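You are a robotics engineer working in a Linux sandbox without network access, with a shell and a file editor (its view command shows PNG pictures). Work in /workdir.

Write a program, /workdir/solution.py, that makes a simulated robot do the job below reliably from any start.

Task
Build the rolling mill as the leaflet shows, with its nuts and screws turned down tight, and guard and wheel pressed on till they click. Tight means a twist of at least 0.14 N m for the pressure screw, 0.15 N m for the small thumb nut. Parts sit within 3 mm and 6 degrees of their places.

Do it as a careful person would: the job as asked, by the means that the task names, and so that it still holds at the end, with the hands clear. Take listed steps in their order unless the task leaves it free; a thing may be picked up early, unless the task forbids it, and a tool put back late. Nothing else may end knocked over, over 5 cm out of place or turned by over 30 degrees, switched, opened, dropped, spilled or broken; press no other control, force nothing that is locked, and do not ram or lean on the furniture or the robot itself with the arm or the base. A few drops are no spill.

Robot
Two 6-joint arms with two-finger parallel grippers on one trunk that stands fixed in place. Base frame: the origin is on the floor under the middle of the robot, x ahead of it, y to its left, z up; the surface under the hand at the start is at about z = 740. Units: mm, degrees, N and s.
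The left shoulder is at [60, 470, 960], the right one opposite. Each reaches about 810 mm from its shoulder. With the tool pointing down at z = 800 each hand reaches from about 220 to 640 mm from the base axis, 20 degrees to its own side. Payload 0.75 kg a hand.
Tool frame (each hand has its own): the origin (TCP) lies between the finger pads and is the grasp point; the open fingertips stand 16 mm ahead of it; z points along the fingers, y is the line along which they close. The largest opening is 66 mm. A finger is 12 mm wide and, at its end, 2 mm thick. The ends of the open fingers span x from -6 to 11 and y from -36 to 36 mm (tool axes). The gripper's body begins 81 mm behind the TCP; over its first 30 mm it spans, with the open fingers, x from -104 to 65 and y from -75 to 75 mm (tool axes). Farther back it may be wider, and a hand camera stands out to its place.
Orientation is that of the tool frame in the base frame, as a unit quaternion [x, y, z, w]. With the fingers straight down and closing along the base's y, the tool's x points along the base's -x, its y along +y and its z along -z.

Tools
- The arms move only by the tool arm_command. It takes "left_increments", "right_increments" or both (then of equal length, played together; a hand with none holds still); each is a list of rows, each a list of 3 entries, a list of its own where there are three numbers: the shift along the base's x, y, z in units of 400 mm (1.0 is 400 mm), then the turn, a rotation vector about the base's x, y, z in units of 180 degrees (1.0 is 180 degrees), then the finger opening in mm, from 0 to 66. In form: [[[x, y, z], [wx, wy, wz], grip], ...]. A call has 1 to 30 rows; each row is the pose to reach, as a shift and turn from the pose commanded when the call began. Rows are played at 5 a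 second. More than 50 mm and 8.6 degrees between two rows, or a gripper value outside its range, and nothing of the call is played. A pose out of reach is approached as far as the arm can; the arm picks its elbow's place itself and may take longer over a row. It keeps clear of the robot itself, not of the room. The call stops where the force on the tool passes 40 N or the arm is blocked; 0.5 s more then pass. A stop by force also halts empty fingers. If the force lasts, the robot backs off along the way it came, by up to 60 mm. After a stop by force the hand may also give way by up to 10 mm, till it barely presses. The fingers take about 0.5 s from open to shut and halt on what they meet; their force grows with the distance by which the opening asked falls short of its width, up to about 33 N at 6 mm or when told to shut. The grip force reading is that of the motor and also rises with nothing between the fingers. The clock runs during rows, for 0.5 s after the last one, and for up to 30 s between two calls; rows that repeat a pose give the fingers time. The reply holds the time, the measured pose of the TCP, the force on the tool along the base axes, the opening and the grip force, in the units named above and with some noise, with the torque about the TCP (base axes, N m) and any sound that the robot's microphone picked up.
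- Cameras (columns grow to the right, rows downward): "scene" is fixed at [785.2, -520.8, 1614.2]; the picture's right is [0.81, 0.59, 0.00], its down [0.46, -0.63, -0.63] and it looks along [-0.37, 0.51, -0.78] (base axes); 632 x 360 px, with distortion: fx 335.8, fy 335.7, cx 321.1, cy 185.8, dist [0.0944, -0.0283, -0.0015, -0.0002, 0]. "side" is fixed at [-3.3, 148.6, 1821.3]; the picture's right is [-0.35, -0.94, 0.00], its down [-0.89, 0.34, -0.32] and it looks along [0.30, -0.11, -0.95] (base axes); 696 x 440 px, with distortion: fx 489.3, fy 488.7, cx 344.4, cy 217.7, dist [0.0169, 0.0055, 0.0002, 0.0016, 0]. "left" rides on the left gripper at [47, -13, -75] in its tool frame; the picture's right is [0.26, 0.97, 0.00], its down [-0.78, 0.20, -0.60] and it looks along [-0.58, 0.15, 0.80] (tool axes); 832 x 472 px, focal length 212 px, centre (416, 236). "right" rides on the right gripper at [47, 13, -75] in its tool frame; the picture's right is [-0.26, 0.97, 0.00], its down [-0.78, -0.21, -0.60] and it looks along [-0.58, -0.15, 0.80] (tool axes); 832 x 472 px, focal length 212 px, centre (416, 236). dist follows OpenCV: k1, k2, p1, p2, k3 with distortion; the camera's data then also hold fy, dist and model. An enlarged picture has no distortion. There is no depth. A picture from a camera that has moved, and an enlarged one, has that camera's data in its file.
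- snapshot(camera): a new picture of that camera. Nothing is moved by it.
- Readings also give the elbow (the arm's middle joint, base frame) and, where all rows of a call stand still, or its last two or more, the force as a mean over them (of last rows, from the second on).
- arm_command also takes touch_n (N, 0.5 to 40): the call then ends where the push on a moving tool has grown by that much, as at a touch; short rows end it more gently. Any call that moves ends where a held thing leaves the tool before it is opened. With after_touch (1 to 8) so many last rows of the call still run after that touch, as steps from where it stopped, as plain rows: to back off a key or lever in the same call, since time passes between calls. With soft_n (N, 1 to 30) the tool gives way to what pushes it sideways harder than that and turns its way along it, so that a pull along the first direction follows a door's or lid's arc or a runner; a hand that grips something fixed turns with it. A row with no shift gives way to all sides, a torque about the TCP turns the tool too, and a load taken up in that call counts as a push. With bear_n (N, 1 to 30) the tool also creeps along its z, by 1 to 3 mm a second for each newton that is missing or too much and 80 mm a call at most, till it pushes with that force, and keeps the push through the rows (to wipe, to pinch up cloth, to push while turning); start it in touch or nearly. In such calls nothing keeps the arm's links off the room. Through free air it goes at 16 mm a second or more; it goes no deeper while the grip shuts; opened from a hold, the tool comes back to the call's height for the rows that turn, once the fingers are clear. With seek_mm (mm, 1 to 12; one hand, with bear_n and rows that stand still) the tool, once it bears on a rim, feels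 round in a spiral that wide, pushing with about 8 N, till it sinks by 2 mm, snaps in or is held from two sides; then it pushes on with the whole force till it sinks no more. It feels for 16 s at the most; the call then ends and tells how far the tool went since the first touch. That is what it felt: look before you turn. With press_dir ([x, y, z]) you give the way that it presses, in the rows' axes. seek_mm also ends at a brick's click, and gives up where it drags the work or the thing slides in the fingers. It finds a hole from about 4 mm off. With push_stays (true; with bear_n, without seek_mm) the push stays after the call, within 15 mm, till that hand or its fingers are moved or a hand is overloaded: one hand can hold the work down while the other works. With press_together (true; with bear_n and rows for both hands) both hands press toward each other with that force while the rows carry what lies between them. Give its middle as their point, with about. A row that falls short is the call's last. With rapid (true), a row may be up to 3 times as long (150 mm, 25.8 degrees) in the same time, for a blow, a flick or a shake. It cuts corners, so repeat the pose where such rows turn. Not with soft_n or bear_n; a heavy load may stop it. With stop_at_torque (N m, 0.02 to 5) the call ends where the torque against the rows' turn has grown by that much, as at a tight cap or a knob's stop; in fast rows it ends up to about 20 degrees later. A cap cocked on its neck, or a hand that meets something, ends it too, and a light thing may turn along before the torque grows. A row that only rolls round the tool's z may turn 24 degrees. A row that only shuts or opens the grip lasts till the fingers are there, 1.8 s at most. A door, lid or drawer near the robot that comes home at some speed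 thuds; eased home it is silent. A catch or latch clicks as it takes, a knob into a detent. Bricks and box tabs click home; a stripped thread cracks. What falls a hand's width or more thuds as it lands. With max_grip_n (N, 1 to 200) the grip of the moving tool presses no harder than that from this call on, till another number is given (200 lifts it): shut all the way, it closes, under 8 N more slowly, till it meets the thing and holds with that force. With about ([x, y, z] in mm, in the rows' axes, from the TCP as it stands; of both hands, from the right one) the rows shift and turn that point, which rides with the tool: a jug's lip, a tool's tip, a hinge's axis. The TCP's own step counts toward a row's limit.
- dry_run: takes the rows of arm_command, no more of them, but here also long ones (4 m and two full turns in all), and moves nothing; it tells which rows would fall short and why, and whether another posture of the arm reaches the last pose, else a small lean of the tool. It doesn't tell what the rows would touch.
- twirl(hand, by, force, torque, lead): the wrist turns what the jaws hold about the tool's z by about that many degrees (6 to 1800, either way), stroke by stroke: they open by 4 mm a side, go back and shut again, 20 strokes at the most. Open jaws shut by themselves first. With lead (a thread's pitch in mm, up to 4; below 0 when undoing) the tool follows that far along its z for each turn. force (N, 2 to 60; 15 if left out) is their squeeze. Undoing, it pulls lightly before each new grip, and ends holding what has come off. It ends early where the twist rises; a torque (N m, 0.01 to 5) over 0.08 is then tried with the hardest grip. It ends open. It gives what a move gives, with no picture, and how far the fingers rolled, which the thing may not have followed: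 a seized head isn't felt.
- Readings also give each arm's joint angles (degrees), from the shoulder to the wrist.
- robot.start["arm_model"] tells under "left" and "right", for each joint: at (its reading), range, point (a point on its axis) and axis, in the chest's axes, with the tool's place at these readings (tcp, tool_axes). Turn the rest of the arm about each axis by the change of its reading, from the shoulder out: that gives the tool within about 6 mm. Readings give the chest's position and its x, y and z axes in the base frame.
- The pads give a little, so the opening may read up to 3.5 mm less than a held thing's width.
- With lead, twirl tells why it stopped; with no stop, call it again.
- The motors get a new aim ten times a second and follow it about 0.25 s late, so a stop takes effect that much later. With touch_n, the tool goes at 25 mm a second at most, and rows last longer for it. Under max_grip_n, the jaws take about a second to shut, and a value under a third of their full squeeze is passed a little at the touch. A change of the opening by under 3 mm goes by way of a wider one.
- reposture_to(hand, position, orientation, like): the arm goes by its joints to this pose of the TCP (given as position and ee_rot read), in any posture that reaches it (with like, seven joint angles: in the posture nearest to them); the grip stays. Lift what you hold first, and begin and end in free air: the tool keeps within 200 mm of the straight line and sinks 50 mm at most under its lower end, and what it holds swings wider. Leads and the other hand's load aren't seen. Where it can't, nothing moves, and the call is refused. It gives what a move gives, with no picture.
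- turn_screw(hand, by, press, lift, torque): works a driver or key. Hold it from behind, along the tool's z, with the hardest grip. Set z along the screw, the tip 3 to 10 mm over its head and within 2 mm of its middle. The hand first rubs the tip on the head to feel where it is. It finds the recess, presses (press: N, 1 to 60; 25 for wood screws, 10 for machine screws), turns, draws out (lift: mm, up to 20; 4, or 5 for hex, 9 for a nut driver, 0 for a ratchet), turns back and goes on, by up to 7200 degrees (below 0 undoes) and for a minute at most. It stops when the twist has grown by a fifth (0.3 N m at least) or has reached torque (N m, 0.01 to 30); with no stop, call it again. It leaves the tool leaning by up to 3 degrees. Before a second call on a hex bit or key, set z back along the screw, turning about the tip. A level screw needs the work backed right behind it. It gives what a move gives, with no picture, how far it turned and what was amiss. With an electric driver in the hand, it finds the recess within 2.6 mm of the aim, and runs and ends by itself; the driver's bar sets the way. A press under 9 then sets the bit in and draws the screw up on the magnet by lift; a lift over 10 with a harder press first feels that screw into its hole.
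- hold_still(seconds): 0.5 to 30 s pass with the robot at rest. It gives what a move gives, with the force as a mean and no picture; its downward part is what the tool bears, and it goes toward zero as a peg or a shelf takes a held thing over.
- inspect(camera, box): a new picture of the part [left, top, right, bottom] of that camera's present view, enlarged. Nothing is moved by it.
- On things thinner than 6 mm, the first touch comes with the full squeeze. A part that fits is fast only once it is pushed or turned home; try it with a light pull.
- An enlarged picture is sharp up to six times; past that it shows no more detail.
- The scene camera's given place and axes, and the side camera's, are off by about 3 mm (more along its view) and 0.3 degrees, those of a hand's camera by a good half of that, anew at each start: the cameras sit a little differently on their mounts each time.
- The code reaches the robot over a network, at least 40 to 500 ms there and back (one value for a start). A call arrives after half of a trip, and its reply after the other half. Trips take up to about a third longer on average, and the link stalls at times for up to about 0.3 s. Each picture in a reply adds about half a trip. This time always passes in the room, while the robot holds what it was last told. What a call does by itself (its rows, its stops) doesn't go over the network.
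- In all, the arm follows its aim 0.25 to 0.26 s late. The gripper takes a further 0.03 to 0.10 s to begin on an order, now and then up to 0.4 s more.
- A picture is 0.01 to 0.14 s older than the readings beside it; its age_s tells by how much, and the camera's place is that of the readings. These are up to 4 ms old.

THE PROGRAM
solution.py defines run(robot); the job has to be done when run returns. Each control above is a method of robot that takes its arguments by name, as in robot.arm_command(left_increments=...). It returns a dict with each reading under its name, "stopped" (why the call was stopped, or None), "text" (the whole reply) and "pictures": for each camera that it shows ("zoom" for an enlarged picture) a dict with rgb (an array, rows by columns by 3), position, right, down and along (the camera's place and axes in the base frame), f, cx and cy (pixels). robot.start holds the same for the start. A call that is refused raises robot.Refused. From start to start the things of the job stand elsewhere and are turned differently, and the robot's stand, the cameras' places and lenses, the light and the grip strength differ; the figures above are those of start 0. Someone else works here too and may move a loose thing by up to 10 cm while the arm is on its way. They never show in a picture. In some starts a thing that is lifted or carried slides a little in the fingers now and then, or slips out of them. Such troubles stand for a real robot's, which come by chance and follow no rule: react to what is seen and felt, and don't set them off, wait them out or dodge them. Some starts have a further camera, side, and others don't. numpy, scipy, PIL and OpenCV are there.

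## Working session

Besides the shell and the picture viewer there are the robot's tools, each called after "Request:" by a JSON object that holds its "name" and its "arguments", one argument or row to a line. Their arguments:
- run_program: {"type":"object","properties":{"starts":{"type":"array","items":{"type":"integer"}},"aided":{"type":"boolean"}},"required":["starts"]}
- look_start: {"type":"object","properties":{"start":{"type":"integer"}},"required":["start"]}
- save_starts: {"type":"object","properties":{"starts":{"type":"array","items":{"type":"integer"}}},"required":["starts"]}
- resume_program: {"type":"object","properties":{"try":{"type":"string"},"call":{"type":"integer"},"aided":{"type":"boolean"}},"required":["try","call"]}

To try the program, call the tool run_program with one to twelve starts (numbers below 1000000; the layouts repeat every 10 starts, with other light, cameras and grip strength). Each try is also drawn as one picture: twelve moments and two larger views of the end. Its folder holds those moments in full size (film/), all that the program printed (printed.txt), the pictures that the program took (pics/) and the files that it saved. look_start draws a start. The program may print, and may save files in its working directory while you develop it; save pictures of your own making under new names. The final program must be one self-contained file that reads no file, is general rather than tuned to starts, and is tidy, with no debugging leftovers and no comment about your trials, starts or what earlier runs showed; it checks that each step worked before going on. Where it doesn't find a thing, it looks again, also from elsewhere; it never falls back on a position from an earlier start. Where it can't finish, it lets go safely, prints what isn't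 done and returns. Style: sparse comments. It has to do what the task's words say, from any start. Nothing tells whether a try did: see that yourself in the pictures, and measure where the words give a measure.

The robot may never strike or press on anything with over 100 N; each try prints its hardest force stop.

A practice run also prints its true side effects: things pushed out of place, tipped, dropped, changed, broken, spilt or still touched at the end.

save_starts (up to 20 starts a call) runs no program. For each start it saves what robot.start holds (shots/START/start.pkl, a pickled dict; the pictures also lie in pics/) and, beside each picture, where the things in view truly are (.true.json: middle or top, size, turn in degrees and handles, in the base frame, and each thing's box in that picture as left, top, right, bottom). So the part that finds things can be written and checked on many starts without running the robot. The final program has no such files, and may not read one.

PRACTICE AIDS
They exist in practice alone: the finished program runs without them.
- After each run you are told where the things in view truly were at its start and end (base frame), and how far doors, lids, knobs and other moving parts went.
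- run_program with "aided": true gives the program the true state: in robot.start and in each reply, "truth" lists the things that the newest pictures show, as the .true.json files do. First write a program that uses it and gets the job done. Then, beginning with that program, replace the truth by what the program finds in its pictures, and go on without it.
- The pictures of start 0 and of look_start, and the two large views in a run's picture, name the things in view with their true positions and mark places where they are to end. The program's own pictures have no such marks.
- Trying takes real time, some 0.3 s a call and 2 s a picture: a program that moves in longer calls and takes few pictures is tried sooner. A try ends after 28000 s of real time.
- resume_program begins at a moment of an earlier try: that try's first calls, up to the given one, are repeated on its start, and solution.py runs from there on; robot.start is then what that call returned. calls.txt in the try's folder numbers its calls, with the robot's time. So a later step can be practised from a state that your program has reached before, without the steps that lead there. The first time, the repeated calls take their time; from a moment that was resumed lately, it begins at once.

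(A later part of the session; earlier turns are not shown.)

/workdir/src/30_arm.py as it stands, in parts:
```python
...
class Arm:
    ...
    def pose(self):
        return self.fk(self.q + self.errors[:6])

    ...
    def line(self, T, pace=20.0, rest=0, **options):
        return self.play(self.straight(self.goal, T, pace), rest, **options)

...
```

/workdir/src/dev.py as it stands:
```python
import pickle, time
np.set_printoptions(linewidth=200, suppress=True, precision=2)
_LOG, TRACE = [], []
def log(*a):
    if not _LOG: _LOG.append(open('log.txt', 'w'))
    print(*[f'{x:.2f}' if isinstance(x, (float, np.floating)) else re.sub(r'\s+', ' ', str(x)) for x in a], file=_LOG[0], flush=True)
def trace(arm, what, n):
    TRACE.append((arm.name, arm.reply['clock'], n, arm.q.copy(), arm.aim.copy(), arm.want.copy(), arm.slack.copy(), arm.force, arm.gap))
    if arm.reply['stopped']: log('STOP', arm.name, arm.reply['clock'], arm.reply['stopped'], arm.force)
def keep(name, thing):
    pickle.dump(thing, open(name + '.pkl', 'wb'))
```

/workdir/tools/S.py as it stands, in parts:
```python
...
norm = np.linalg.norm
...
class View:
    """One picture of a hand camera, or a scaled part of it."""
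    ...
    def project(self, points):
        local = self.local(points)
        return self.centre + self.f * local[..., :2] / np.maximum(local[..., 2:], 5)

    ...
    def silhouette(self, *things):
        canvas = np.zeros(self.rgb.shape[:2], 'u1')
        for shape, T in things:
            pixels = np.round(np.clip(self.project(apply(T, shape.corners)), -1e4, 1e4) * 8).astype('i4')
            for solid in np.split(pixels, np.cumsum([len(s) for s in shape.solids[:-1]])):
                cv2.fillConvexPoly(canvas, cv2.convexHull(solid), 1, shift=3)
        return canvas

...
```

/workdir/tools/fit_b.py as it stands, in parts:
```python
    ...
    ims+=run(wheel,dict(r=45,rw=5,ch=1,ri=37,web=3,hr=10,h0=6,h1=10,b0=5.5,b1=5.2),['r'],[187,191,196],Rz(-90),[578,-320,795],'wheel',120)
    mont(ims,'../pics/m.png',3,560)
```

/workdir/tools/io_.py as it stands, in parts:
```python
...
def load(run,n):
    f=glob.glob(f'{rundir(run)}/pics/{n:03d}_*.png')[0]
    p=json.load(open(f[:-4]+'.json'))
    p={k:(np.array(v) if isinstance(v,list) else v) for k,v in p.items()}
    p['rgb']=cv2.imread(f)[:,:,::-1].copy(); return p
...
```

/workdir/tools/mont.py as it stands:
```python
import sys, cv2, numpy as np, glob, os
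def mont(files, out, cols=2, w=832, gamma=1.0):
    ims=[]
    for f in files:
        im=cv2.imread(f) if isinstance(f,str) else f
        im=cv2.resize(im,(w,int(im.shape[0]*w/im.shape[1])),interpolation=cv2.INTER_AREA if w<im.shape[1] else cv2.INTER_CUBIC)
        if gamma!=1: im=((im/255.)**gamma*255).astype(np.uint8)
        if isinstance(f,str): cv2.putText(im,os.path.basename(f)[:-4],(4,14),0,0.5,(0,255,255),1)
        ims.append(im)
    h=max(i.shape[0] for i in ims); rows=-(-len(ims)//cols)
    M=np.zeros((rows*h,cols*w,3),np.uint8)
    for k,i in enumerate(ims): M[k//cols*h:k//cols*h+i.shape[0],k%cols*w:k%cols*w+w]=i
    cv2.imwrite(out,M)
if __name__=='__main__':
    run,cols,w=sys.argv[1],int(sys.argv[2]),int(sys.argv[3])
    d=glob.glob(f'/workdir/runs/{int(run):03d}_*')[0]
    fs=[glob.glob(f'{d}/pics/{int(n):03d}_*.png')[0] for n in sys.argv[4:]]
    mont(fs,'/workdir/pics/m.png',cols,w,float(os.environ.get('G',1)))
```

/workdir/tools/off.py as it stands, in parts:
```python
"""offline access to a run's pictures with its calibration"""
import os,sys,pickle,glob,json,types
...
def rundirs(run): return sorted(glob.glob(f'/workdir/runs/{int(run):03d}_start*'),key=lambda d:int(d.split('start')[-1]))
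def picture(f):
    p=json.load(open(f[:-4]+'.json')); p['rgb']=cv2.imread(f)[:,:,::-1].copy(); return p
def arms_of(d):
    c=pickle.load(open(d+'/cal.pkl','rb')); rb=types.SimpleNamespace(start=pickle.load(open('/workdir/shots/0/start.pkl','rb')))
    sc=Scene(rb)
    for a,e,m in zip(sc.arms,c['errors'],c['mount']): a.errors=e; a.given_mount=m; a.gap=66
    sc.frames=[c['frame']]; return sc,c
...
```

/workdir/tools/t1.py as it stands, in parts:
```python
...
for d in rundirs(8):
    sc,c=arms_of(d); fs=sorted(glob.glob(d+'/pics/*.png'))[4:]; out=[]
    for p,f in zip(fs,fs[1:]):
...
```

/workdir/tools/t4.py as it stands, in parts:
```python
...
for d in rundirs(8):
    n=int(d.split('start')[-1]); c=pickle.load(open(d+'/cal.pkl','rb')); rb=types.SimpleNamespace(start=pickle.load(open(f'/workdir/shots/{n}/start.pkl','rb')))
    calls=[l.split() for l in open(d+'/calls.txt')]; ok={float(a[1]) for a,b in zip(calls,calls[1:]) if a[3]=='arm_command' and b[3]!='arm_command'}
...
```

View /workdir/pics/m.png

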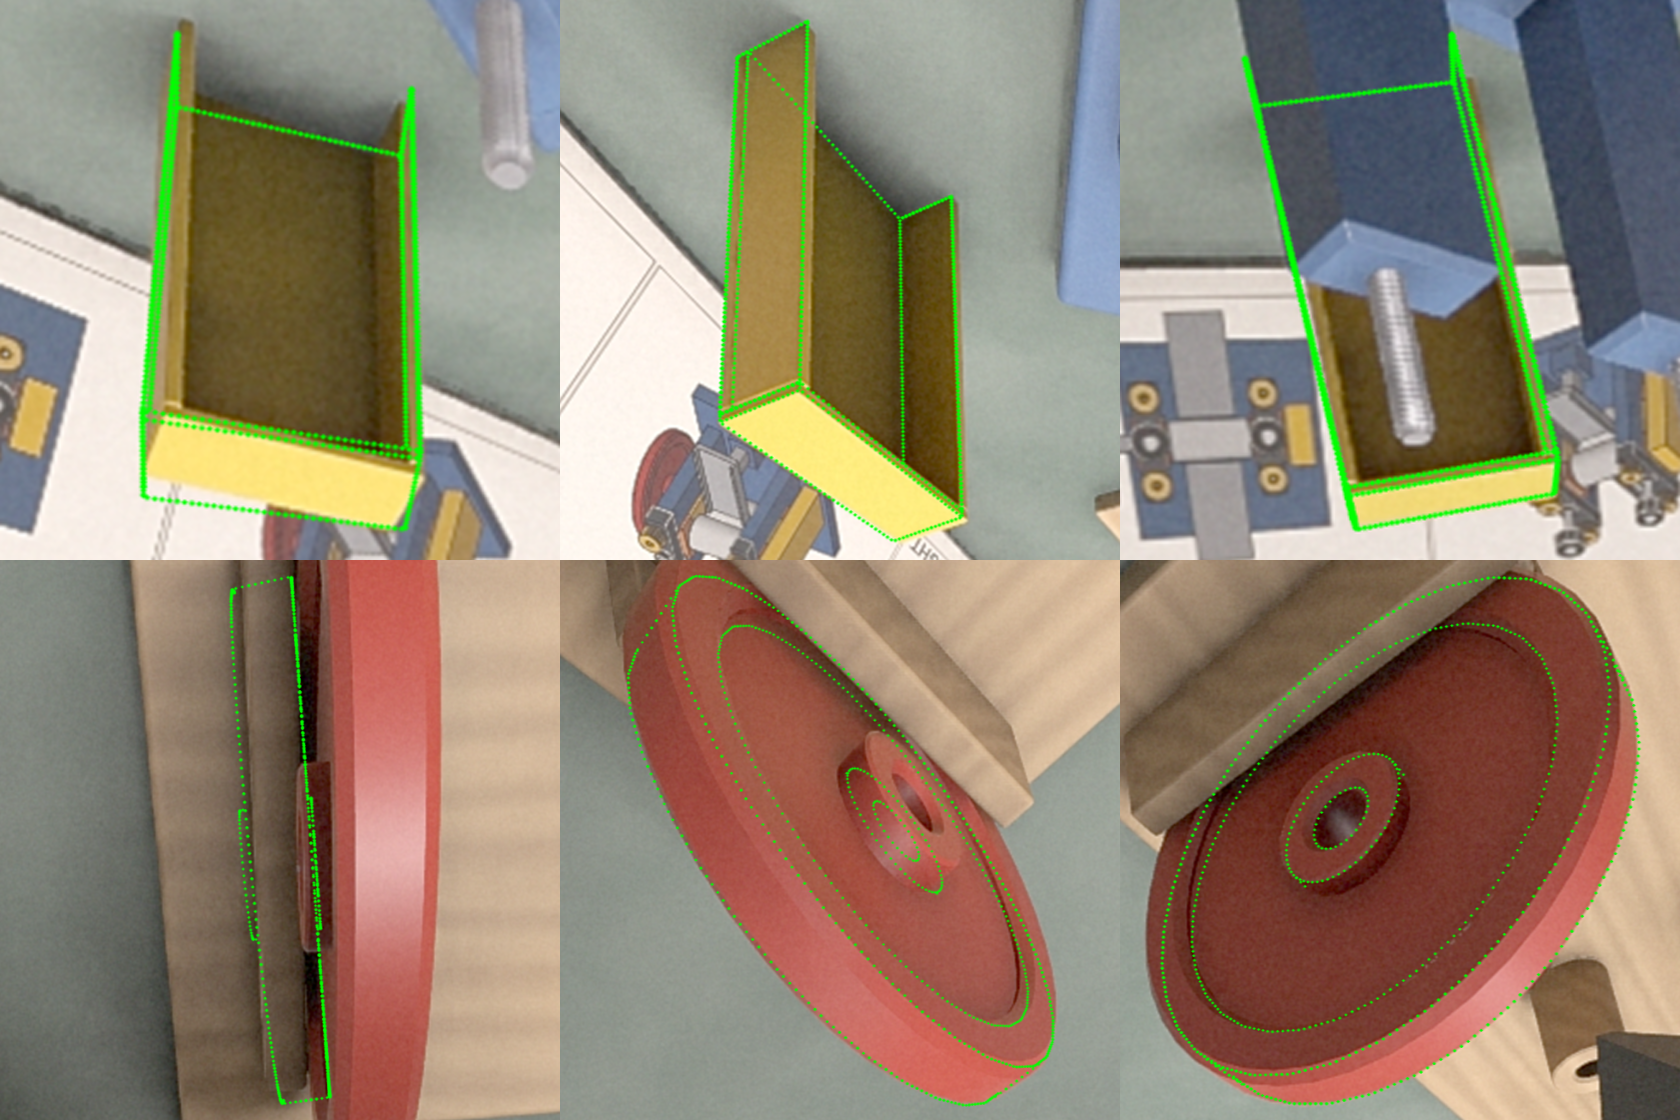

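```bash
cd /workdir/tools && python3 - <<'E'
from off import *
for n in range(20):
    s=pickle.load(open(f'/workdir/shots/{n}/start.pkl','rb')); o=[]
    for side in('left','right'):
        g=cv2.cvtColor(s['pictures'][side]['rgb'],7).astype('f4'); e=lambda k:np.percentile(abs(cv2.Sobel(cv2.GaussianBlur(g,(0,0),k),-1,1,0)),99.7)
        o.append(f"{e(.3)/e(2):.1f}/{np.median(abs(cv2.Laplacian(g,-1))):.0f}")
    print(n,*o,end=' | ')
sc,c=arms_of(rundirs(8)[5]); fs=sorted(glob.glob(rundirs(8)[5]+'/pics/*.png'))[-8:]
y,x=np.meshgrid(np.arange(620,-620,-.8),np.arange(780,180,-.8)); P=np.stack([x,y,0*x+749],-1); best=np.full(x.shape,1e9); out=np.zeros(x.shape+(3,),'u1')
for f in fs:
    v=View(picture(f),sc.arms['right' in f]); u=v.project(P).astype('f4'); ok=cv2.remap(1-cv2.dilate(v.silhouette((v.fingers,v.tool)),np.ones((9,9))),u,None,0)>0
    d=np.where(ok,norm(P-v.pose[:3,3],axis=2),1e9); im=cv2.remap(v.rgb[:,:,::-1].copy(),u,None,2); out[d<best]=im[d<best]; best=np.minimum(best,d)
for X_ in range(200,800,100): cv2.line(out,(0,int((780-X_)/.8)),(20,int((780-X_)/.8)),(255,255,255)); cv2.putText(out,str(X_),(22,int((780-X_)/.8)),0,.4,(0,255,255))
for Y_ in range(-600,601,100): cv2.line(out,(int((620-Y_)/.8),0),(int((620-Y_)/.8),20),(255,255,255)); cv2.putText(out,str(Y_),(int((620-Y_)/.8),32),0,.4,(0,255,255))
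cv2.imwrite('../pics/m.png',out)
E
```

```text
0 3.3/2 2.3/5 | 1 2.6/2 2.5/4 | 2 2.1/2 2.3/2 | 3 3.3/5 2.5/2 | 4 2.6/5 2.6/4 | 5 2.7/5 2.4/6 | 6 1.9/2 2.6/3 | 7 3.4/2 2.3/5 | 8 3.5/6 2.6/2 | 9 3.0/2 2.0/4 | 10 2.9/4 2.1/2 | 11 3.1/2 2.6/3 | 12 2.6/4 3.1/3 | 13 2.6/3 2.0/2 | 14 2.7/4 2.0/2 | 15 2.7/3 2.7/2 | 16 2.7/3 1.9/3 | 17 3.4/2 2.0/3 | 18 2.6/4 2.4/4 | 19 2.0/3 2.0/2 | 
```

View /workdir/pics/m.png

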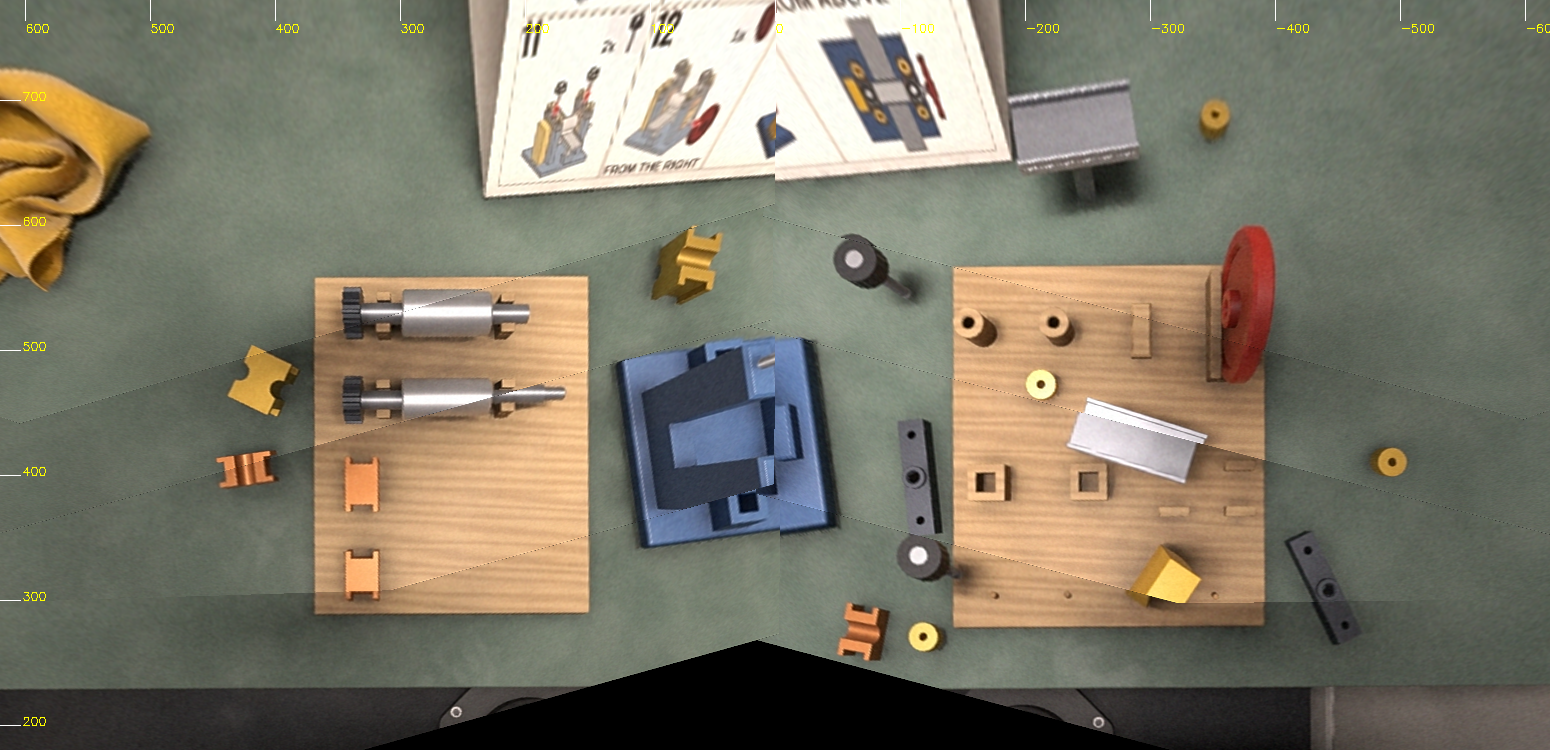

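```bash
cd /workdir && ls && wc -l src/* mains/* tools/* && cat build.py
```

```text
build.py
mains
old
pics
runs
shots
solution.py
src
start0
tools
    93 src/00_head.py
    96 src/10_shape.py
    64 src/12_models.py
   212 src/20_vision.py
   176 src/30_arm.py
    30 src/35_terrain.py
   135 src/40_scene.py
    12 src/dev.py
    14 mains/m1.py
   817 tools/S.py
    10 tools/an_fric.py
    25 tools/an_fric2.py
    63 tools/cal15.pkl
    55 tools/cal5.pkl
    38 tools/cal_an.py
    12 tools/cal_fit.py
    26 tools/cal_nl.py
    48 tools/fit_a.py
    26 tools/fit_b.py
    25 tools/fit_frame.py
    25 tools/frame_poses.pkl
    10 tools/io_.py
    18 tools/mont.py
    33 tools/off.py
   129 tools/pfit.py
    17 tools/rect_grip.py
    13 tools/t0.py
     9 tools/t1.py
     6 tools/t2.py
     6 tools/t3.py
    24 tools/t4.py
     7 tools/t5.py
    16 tools/topv.py
  2290 total
"""build.py [main.py] -> solution.py with dev logging; build.py final -> tidy file"""
import sys,glob,re
final=sys.argv[1:]==['final']; fs=sorted(glob.glob('/workdir/src/[0-9]*.py'))
if not final: fs=fs[:1]+['/workdir/src/dev.py']+fs[1:]+sys.argv[1:]
t=''.join(open(f).read() for f in fs)
if final: t=''.join(l for l in t.splitlines(True) if not l.rstrip().endswith('# DEV'))
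t=re.sub(r'\n{4,}','\n\n\n',t).rstrip()+'\n'
compile(t,'s','exec'); open('/workdir/solution.py','w').write(t); open('/workdir/tools/S.py','w').write(t); print(len(t.splitlines()),'lines')
```

```bash
cd /workdir && cat src/00_head.py src/10_shape.py src/12_models.py src/20_vision.py
```

```text
"""Builds the rolling mill with two arms and their hand cameras (mm, degrees, N)."""
import copy
import functools
import itertools
import re

import cv2
import numpy as np
from scipy.optimize import least_squares
from scipy.spatial import ConvexHull
from scipy.spatial.transform import Rotation

TABLE = 740.0
X, Y, Z = np.eye(3)
SIGNS = (1, -1)
norm = np.linalg.norm


class Trouble(Exception):
    """A step did not work out."""


# ---------------------------------------------------------------- poses

def turn(axis, degrees):
    """Rotation about an axis as a 4x4 pose; a stack of them for an array of angles."""
    angles = np.radians(np.asarray(degrees, float))[..., None, None]
    k = np.zeros((4, 4))
    k[:3, :3] = np.cross(np.eye(3), unit(axis))
    return np.eye(4) + np.sin(angles) * k + (1 - np.cos(angles)) * (k @ k)


def shift(*offset):
    offset = np.asarray(offset[0] if len(offset) == 1 else offset, float)
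    T = np.tile(np.eye(4), offset.shape[:-1] + (1, 1))
    T[..., :3, 3] = offset
    return T


def placed(T, position):
    T = np.array(T)
    T[..., :3, 3] = position
    return T


def inv(T):
    return np.linalg.inv(T)


def unit(v):
    v = np.asarray(v, float)
    return v / (norm(v, axis=-1, keepdims=True) + 1e-12)


def apply(T, points):
    moved = np.asarray(points, float) @ np.swapaxes(T[..., :3, :3], -1, -2)
    return moved + (T[..., None, :3, 3] if np.ndim(points) > 1 else T[..., :3, 3])


def angle(a, b):
    return np.degrees(np.arccos(np.clip((unit(a) * unit(b)).sum(-1), -1, 1)))


def swing(a, b):
    """The shortest rotation that takes direction a to b."""
    axis = np.cross(a, b)
    if norm(axis) < 1e-9:
        axis = np.cross(a, X if abs(unit(a)[0]) < 0.9 else Y)
    return turn(axis, angle(a, b))


def heading(T):
    return np.degrees(np.arctan2(T[1, 0], T[0, 0]))


def nudged(T, step, pivot=(0, 0, 0)):
    """T turned by step[:3] about its own point pivot and shifted by step[3:], in outer axes."""
    centre = apply(T, pivot)
    return shift(centre + step[3:]) @ turn(step[:3], norm(step[:3])) @ shift(-centre) @ T


def step_between(A, B, pivot=(0, 0, 0)):
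    rotation = Rotation.from_matrix((B @ inv(A))[..., :3, :3]).as_rotvec(degrees=True)
    return np.concatenate([rotation, apply(B, pivot) - apply(A, pivot)], -1)


def blend(A, B, count):
    step = step_between(A, B)
    return np.array([nudged(A, step * k / count) for k in range(1, count + 1)])


DOWN = turn(Y, 180)


# ---------------------------------------------------------------- shapes

def span(size):
    return sorted(size) if np.ndim(size) else (-size, size)


def circle(centre, axis, radius, count=24, arc=(0, 360)):
    angles = np.radians(np.linspace(*arc, count + 1))[:, None]
    u = np.roll(axis, 1)
    return np.asarray(centre) + radius * (np.cos(angles) * u + np.sin(angles) * np.cross(axis, u))


class Shape:
    """Convex solids, and the edges of them that a picture can show."""

    def __init__(self):
        self.solids, self.creases, self.lines, self.rods = [], [], [], []

    def block(self, x, y, z, inset=0.0, edges=True):
        (x0, x1), (y0, y1), (z0, z1) = span(x), span(y), span(z)
        low, high = (np.array([(x0 + i, y0 + i, h), (x1 - i, y0 + i, h),
                               (x1 - i, y1 - i, h), (x0 + i, y1 - i, h)])
                     for i, h in ((0, z0), (inset, z1)))
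        self.solids.append(np.r_[low, high])
        if edges:
            for k in range(4):
                self.creases += [(low[k - 1], low[k]), (high[k - 1], high[k]), (low[k], high[k])]

    def line(self, points):
        self.lines += zip(points[:-1], points[1:])

    def ring(self, centre, axis, radius, **options):
        self.line(circle(centre, axis, radius, **options))

    def rod(self, axis, ends, radius, at=(0, 0, 0), rims=(True, True)):
        a, b = (np.asarray(at) + axis * end for end in ends)
        self.solids.append(np.r_[circle(a, axis, radius, 16)[1:], circle(b, axis, radius, 16)[1:]])
        self.rods.append((a, b, radius))
        for centre in itertools.compress((a, b), rims):
            self.ring(centre, axis, radius)

    def finish(self, spacing=1.0):
        self.spacing = spacing
        self.corners = np.concatenate(self.solids)
        self.centre = (self.corners.min(0) + self.corners.max(0)) / 2
        self.radius = norm(self.corners - self.centre, axis=1).max()
        faces = [np.unique(ConvexHull(s).equations.round(5), axis=0) for s in self.solids]
        self.faces = np.concatenate(faces).astype('f4')
        self.starts = np.cumsum([0] + [len(f) for f in faces[:-1]])
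        points, along = self.sample(self.creases)
        across = unit(np.cross(along, (0.31, 0.53, 0.79)))
        round_it = np.arange(12)[:, None, None] * np.pi / 6
        probes = points + 0.2 * (np.cos(round_it) * across + np.sin(round_it) * np.cross(along, across))
        real = (self.distance(probes) < 0).sum(0) % 6 != 0
        more_points, more_along = self.sample(self.lines)
        self.points, self.along = np.r_[points[real], more_points], np.r_[along[real], more_along]
        return self

    def sample(self, segments):
        a, b = np.reshape(segments, (-1, 2, 3)).transpose(1, 0, 2)
        counts = np.maximum(1, np.round(norm(b - a, axis=1) / self.spacing)).astype(int)
        which = np.repeat(np.arange(len(a)), counts)
        share = (np.arange(len(which)) - (np.cumsum(counts) - counts)[which] + 0.5) / counts[which]
        return a[which] + (b - a)[which] * share[:, None], unit(b - a)[which]

    def heights(self, points):
        return np.asarray(points, 'f4') @ self.faces[:, :3].T + self.faces[:, 3]

    def distance(self, points):
        return np.maximum.reduceat(self.heights(points), self.starts, -1).min(-1)

    def hides(self, points, eye):
        start, end = self.heights(eye) + 0.1, self.heights(points) + 0.1
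        with np.errstate(all='ignore'):
            cross = start / (start - end)
        enter = np.where(start > 0, np.where(end > 0, 2, cross), 0)
        leave = np.where((start <= 0) & (end > 0), cross, 1)
        return (np.maximum.reduceat(enter, self.starts, 1)
                < np.minimum.reduceat(leave, self.starts, 1)).any(1)

    def outline(self, eye):
        """The edge points seen from eye, and the directions of their edges."""
        flanks = []
        for a, b, radius in self.rods:
            axis = unit(b - a)
            out = eye - a - axis * ((eye - a) @ axis)
            near = radius / max(norm(out), radius)
            middle = radius * near * unit(out)
            side = radius * np.sqrt(1 - near ** 2) * np.cross(axis, unit(out))
            flanks += [(a + middle + s * side, b + middle + s * side) for s in SIGNS]
        points, along = self.sample(flanks)
        points, along = np.r_[self.points, points], np.r_[self.along, along]
        seen = ~self.hides(points, eye)
        return points[seen], along[seen]


def frame_shape():
    """x runs along the rollers toward the wheel; the origin is on the table between the cheeks."""
    s = Shape()
    s.block((-85.3, 61.3), 73.3, (0, 16), edges=False)
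    for side, z in itertools.product(SIGNS, (4.7, 13.3)):
        s.rod(X, (-85.3, 61.3), 2.7, (0, side * 72.8, z), rims=())
        s.rod(Y, (-73.3, 73.3), 2.7, (side * 72.8 - 12, 0, z), rims=())
    for a in SIGNS:
        cheek = (a * 37.6, a * 53.4)
        s.block(cheek, 16, (16, 44))
        for b in SIGNS:
            s.block(cheek, (b * 16, b * 46), (16, 112.1))
            s.block(cheek, (b * 16, b * 46), (112.1, 114), inset=1.85)
            s.rod(Z, (114, 140), 3, (a * 45.5, b * 34, 0), rims=())
            s.block(13.8, (a * 58 + b * 7.5, a * 58 + b * 13.8), (16, 36))
            s.block((b * 7.5, b * 13.8), (a * 50.5, a * 65.5), (16, 36))
    s.block((-77.4, -63.5), 19.1, (16, 26))
    return s.finish(2.0)


# Sections through the +y finger of shut jaws: z, from x, to x, from y, to y.
FINGER = ((16, -6, 10, 0, 2.5), (0, -7, 12, 0, 8), (-40, -23, 21, 2, 27),
          (-55, -29, 28, 4, 29), (-78, -21, 21, 4, 29))
KNUCKLE = ((-45, -26, 25, 3, 28), (-50, -29, 28, 4, 29), (-58, -29, 28, 4, 29), (-63, -21, 22, 4, 29))


@functools.lru_cache
def finger_shape(gap):
    s = Shape()
    for side, sections in itertools.product(SIGNS, (FINGER[:3] + ((-78, -21, 21, 4, 29),), KNUCKLE)):
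        s.solids.append(np.array([(x, side * (gap / 2 + y), z) for z, x0, x1, y0, y1 in sections
                                  for x in (x0 - 1, x1 + 1) for y in (y0 - 1, y1 + 1)]))
    return s.finish()


def grid(x, y, z, spacing):
    sides = [np.linspace(*span(s), int(np.ceil(np.ptp(span(s)) / spacing)) + 1) for s in (x, y, z)]
    return np.stack(np.meshgrid(*sides), -1).reshape(-1, 3)


def finger_points():
    """Points on the skin of the +y finger when the jaws are shut."""
    points = []
    for z in (15.5, 12, 8, 4, 0, -5, -10, -16, -22, -30, -38, -46, -55, -65):
        x0, x1, y0, y1 = (np.interp(-z, [-row[0] for row in FINGER], [row[k] for row in FINGER])
                          for k in range(1, 5))
        slab = grid((x0, x1), (y0, y1), (z, z), 4.5 if z > -12 else 7)
        points.append(slab[np.isin(slab[:, 0], (x0, x1)) | np.isin(slab[:, 1], (y0, y1))])
    return np.concatenate(points)


FINGER_POINTS = finger_points()
BODY_POINTS = np.concatenate([
    grid(22, 77, (-72, -72), 11), grid((-104, -30), 25, (-81, -81), 11), grid((30, 62), 25, (-68, -68), 11),
    grid((-104, 65), 25, (-111, -111), 25), grid(35, 77, (-111, -111), 25), grid(45, 45, (-240, -150), 45)])


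def hand_points(gap):
    finger = FINGER_POINTS + (0, gap / 2, 0)
    return np.r_[finger, finger * (1, -1, 1), BODY_POINTS]


FRAME = frame_shape()

# ---------------------------------------------------------------- pictures

class View:
    """One picture of a hand camera, or a scaled part of it."""

    def __init__(self, picture, arm):
        self.rgb, self.f = picture['rgb'], picture['f']
        self.centre = np.array([picture['cx'], picture['cy']]) - 0.5
        self.arm, self.fingers = arm, finger_shape(round(arm.gap))
        self.joints = arm.ik(camera_pose(picture) @ inv(arm.given_mount))
        self.tool, self.pose = arm.true_poses(self.joints)
        self.levels = {}

    def local(self, points):
        return (points - self.pose[:3, 3]) @ self.pose[:3, :3]

    def project(self, points):
        local = self.local(points)
        return self.centre + self.f * local[..., :2] / np.maximum(local[..., 2:], 5)

    def scale(self, point):
        """Pixels per mm at that point."""
        return self.f / max(self.local(point)[2], 5)

    def ground(self, pixels, z):
        flat = (np.asarray(pixels, float) - self.centre) / self.f
        rays = flat @ self.pose[:3, :2].T + self.pose[:3, 2]
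        return self.pose[:3, 3] + rays * (z - self.pose[2, 3]) / np.minimum(rays[..., 2:], -1e-3)

    def within(self, pixels, border=3):
        return ((pixels > border) & (pixels < np.array(self.rgb.shape[1::-1]) - border - 1)).all(-1)

    def sees(self, points, others=()):
        seen = self.within(self.project(points))
        eye = self.pose[:3, 3]
        rays = unit(points - eye)
        for shape, T in [(self.fingers, self.tool), *others]:
            middle = apply(T, shape.centre) - eye
            near = seen & (norm(np.cross(rays, middle), axis=-1) < shape.radius)
            if near.any():
                seen[near] = ~shape.hides(apply(inv(T), points[near]), apply(inv(T), eye))
        return seen

    def edges(self, shape, T, others=()):
        """Visible edge points, their pixels and normals, and the share of edges not hidden."""
        points, along = shape.outline(apply(inv(T), self.pose[:3, 3]))
        points, along = apply(T, points), along @ T[:3, :3].T
        seen = self.sees(points, others)
        points, along = points[seen], along[seen]
        pixels = self.project(points)
        normals = unit(self.project(points + 0.1 * along) - pixels)[:, ::-1] * (1, -1)
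        return points, pixels, normals, seen.mean() if len(seen) else 0.0

    def silhouette(self, *things):
        canvas = np.zeros(self.rgb.shape[:2], 'u1')
        for shape, T in things:
            pixels = np.round(np.clip(self.project(apply(T, shape.corners)), -1e4, 1e4) * 8).astype('i4')
            for solid in np.split(pixels, np.cumsum([len(s) for s in shape.solids[:-1]])):
                cv2.fillConvexPoly(canvas, cv2.convexHull(solid), 1, shift=3)
        return canvas

    def aimed(self, point, scale, size):
        """A small view from the same place straight at the point, and a warp of pictures into it."""
        view = copy.copy(self)
        local = self.local(point)
        view.pose, view.f = self.pose @ swing(Z, local), scale * norm(local)
        view.centre, view.rgb = np.full(2, size // 2), np.zeros((size, size, 3), 'u1')
        rays = np.dstack([*(np.mgrid[:size, :size][::-1] - size // 2), np.full((size, size), view.f)])
        source = self.project(apply(view.pose, rays)).astype('f4')
        blur = 0.3 + 0.4 * self.scale(point) / scale
        return view, lambda image: cv2.remap(cv2.GaussianBlur(image.astype('f4'), (0, 0), blur),
                                             source, None, cv2.INTER_LINEAR)

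    def level(self, k):
        """The picture halved k times, and the contrast that its grain alone gives."""
        if k not in self.levels:
            if k:
                image = cv2.pyrDown(self.level(k - 1)[0])
            else:
                image = cv2.GaussianBlur(16 * np.sqrt(self.rgb.astype('f4') + 5), (0, 0), 0.8)
            grain = np.median(norm(image[::3, 2::3] - image[::3, :-2:3], axis=2))
            self.levels[k] = image, 1.5 * grain + 3
        return self.levels[k]

    def steps(self, pixels, normals, reach):
        """Offsets and weights of the strongest contrasts within reach along each normal."""
        k = int(np.clip(np.ceil(np.log2(reach / 10)), 0, 4))
        image, grain = self.level(k)
        count = max(3, int(np.ceil(reach / 2 ** k)))
        line = pixels[:, None] / 2 ** k + np.arange(-count - 2, count + 3)[:, None] * normals[:, None]
        profile = 0
        for aside in (-1.5, 0, 1.5):
            grid = (line + aside * (normals[:, None, ::-1] * (1, -1))).astype('f4')
            profile = profile + cv2.remap(image, grid, None, cv2.INTER_LINEAR,
                                          borderMode=cv2.BORDER_REPLICATE) / 3
        contrast = norm(profile[:, 2:] - profile[:, :-2], axis=2)
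        a, b, c = contrast[:, :-2], contrast[:, 1:-1], contrast[:, 2:]
        peaks = np.where((b > a) & (b >= c), b, 0)
        best = np.argsort(-peaks, 1)[:, :3]
        a, b, c, peaks = (np.take_along_axis(v, best, 1) for v in (a, b, c, peaks))
        offsets = best - count + np.clip(0.5 * (a - c) / (a - 2 * b + c - 1e-6), -0.5, 0.5)
        return offsets * 2 ** k, peaks ** 2 / (peaks ** 2 + grain ** 2)


def camera_pose(picture):
    T = shift(picture['position'])
    axes = np.transpose([picture['right'], picture['down'], picture['along']])
    T[:3, :3] = Rotation.from_matrix(axes).as_matrix()
    return T


class Fit:
    """A pose drawn to the edges in some views; the prior is a weight matrix on the step from it."""

    def __init__(self, shape, start, views, reach=3.0, others=(), prior=None):
        self.pose, self.score, self.seen = start, 0.0, 0.0
        self.weight = np.zeros((6, 6))
        prior = np.zeros((6, 6)) if prior is None else prior
        damping = np.diag([(shape.radius / 57) ** 2] * 3 + [1] * 3) * 0.02
        for reach in [*np.geomspace(max(reach, 1.0), 1.0, 2 + int(np.log2(max(reach, 1)))), 0.8]:
            rows = [self.measure(shape, view, reach, others) for view in views]
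            rows = [row for row in rows if row]
            if not rows:
                self.score = 0.0
                return
            slopes, offsets, strength, finest, seen = (np.concatenate(v) for v in zip(*rows))
            step, home = np.zeros(6), step_between(self.pose, start, shape.centre)
            for width in np.geomspace(reach / 2, reach / 5, 6):
                width = np.maximum(width, finest)[:, None]
                errors = (offsets - (slopes @ step)[:, None]) / width
                weights = strength * np.exp(-errors ** 2 / 2)
                weights /= (weights.sum(1, keepdims=True) + 0.2) * 12 * width ** 2
                self.weight = slopes.T @ (slopes * weights.sum(1, keepdims=True))
                step = np.linalg.solve(self.weight + prior + damping,
                                       slopes.T @ (weights * offsets).sum(1) + prior @ home)
            self.pose = nudged(self.pose, step, shape.centre)
        self.score = (strength * np.exp(-errors ** 2 / 6)).max(1).mean()
        self.seen = seen.mean()

    def measure(self, shape, view, reach, others):
        points, pixels, normals, seen = view.edges(shape, self.pose, others)
        if len(points) < 15:
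            return None
        middle = apply(self.pose, shape.centre)
        scale, local = view.scale(middle), view.local(points)
        offsets, strength = view.steps(pixels, normals, reach * scale)
        depth = local[:, 2:]
        push = np.c_[normals, -(normals * local[:, :2] / depth).sum(1)] @ view.pose[:3, :3].T
        slopes = np.c_[np.radians(np.cross(points - middle, push)), push]
        return slopes, offsets * depth / view.f, strength, np.full(len(points), 0.7 / scale), [seen]


def search(shape, view, mask, blob, attitudes, others=(), keep=3, floor=TABLE):
    """Fits of a shape to a blob of a mask, from those attitudes that cover and match it best."""
    seed = view.ground(np.argwhere(blob).mean(0)[::-1], floor + shape.centre[2])
    small, warp = view.aimed(seed, 28 / shape.radius, 130)
    votes = warp(np.where(view.silhouette((view.fingers, view.tool), *others), 0, 2 * mask - 1))
    slants, nudges = slant_maps(warp(view.level(0)[0])), np.mgrid[-3:4, -3:4].reshape(2, -1).T

    def slid(T, pixels):
        middle = apply(T, shape.centre)
        return shift(small.ground(small.project(middle) + pixels, middle[2]) - middle) @ T

    def cover(T):
        stamp = small.silhouette((shape, T))
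        x, y, w, h = cv2.boundingRect(stamp)
        if not w * h:
            return 0.0, T
        covers = cv2.matchTemplate(votes, stamp[y:y + h, x:x + w].astype('f4'), cv2.TM_CCORR)
        _, best, _, at = cv2.minMaxLoc(covers)
        return best, slid(T, np.subtract(at, (x, y)))

    def match(covered, T):
        _, pixels, normals, _ = small.edges(shape, T, others)
        if len(pixels) < 15:
            return 0.0, T
        at = np.clip(np.round(pixels).astype(int) + nudges[:, None], 0, 129)
        slant = np.round(np.arctan2(normals[:, 1], normals[:, 0]) * 8 / np.pi).astype(int) % 8
        matches = slants[slant, at[..., 1], at[..., 0]].mean(1)
        return matches.max() * covered, slid(T, nudges[matches.argmax()])

    def ranked(entries):
        return [T for _, T in sorted(entries, key=lambda entry: -entry[0])]

    poses = [resting(shape, attitude, seed, floor) for attitude in attitudes]
    poses = ranked(cover(slid(T, small.centre - small.project(apply(T, shape.centre)))) for T in poses)
    poses = ranked(match(*cover(T)) for T in poses[:14 * keep])
    return [Fit(shape, T, [view], shape.radius / 9, others) for T in poses[:keep]]


def resting(shape, attitude, spot, floor=TABLE):
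    about = attitude @ shift(-shape.centre)
    return shift(spot[0], spot[1], floor - apply(about, shape.corners)[:, 2].min()) @ about


def slant_maps(image):
    """For eight edge slants, how much each pixel lies on such an edge."""
    gx, gy = cv2.Sobel(image, -1, 1, 0) / 4, cv2.Sobel(image, -1, 0, 1) / 4
    maps = []
    for a in np.arange(8) * np.pi / 8:
        across = norm(gx * np.cos(a) + gy * np.sin(a), axis=2)
        contrast = np.maximum(across - norm(gy * np.cos(a) - gx * np.sin(a), axis=2), 0)
        maps.append(cv2.GaussianBlur((contrast / (contrast + 12)).astype('f4'), (0, 0), 0.7))
    return np.array(maps)


def blobs(mask, least):
    count, labels, stats, _ = cv2.connectedComponentsWithStats(mask.astype('u1'))
    order = sorted(range(1, count), key=lambda k: -stats[k, cv2.CC_STAT_AREA])
    return [labels == k for k in order if stats[k, cv2.CC_STAT_AREA] >= least]
```

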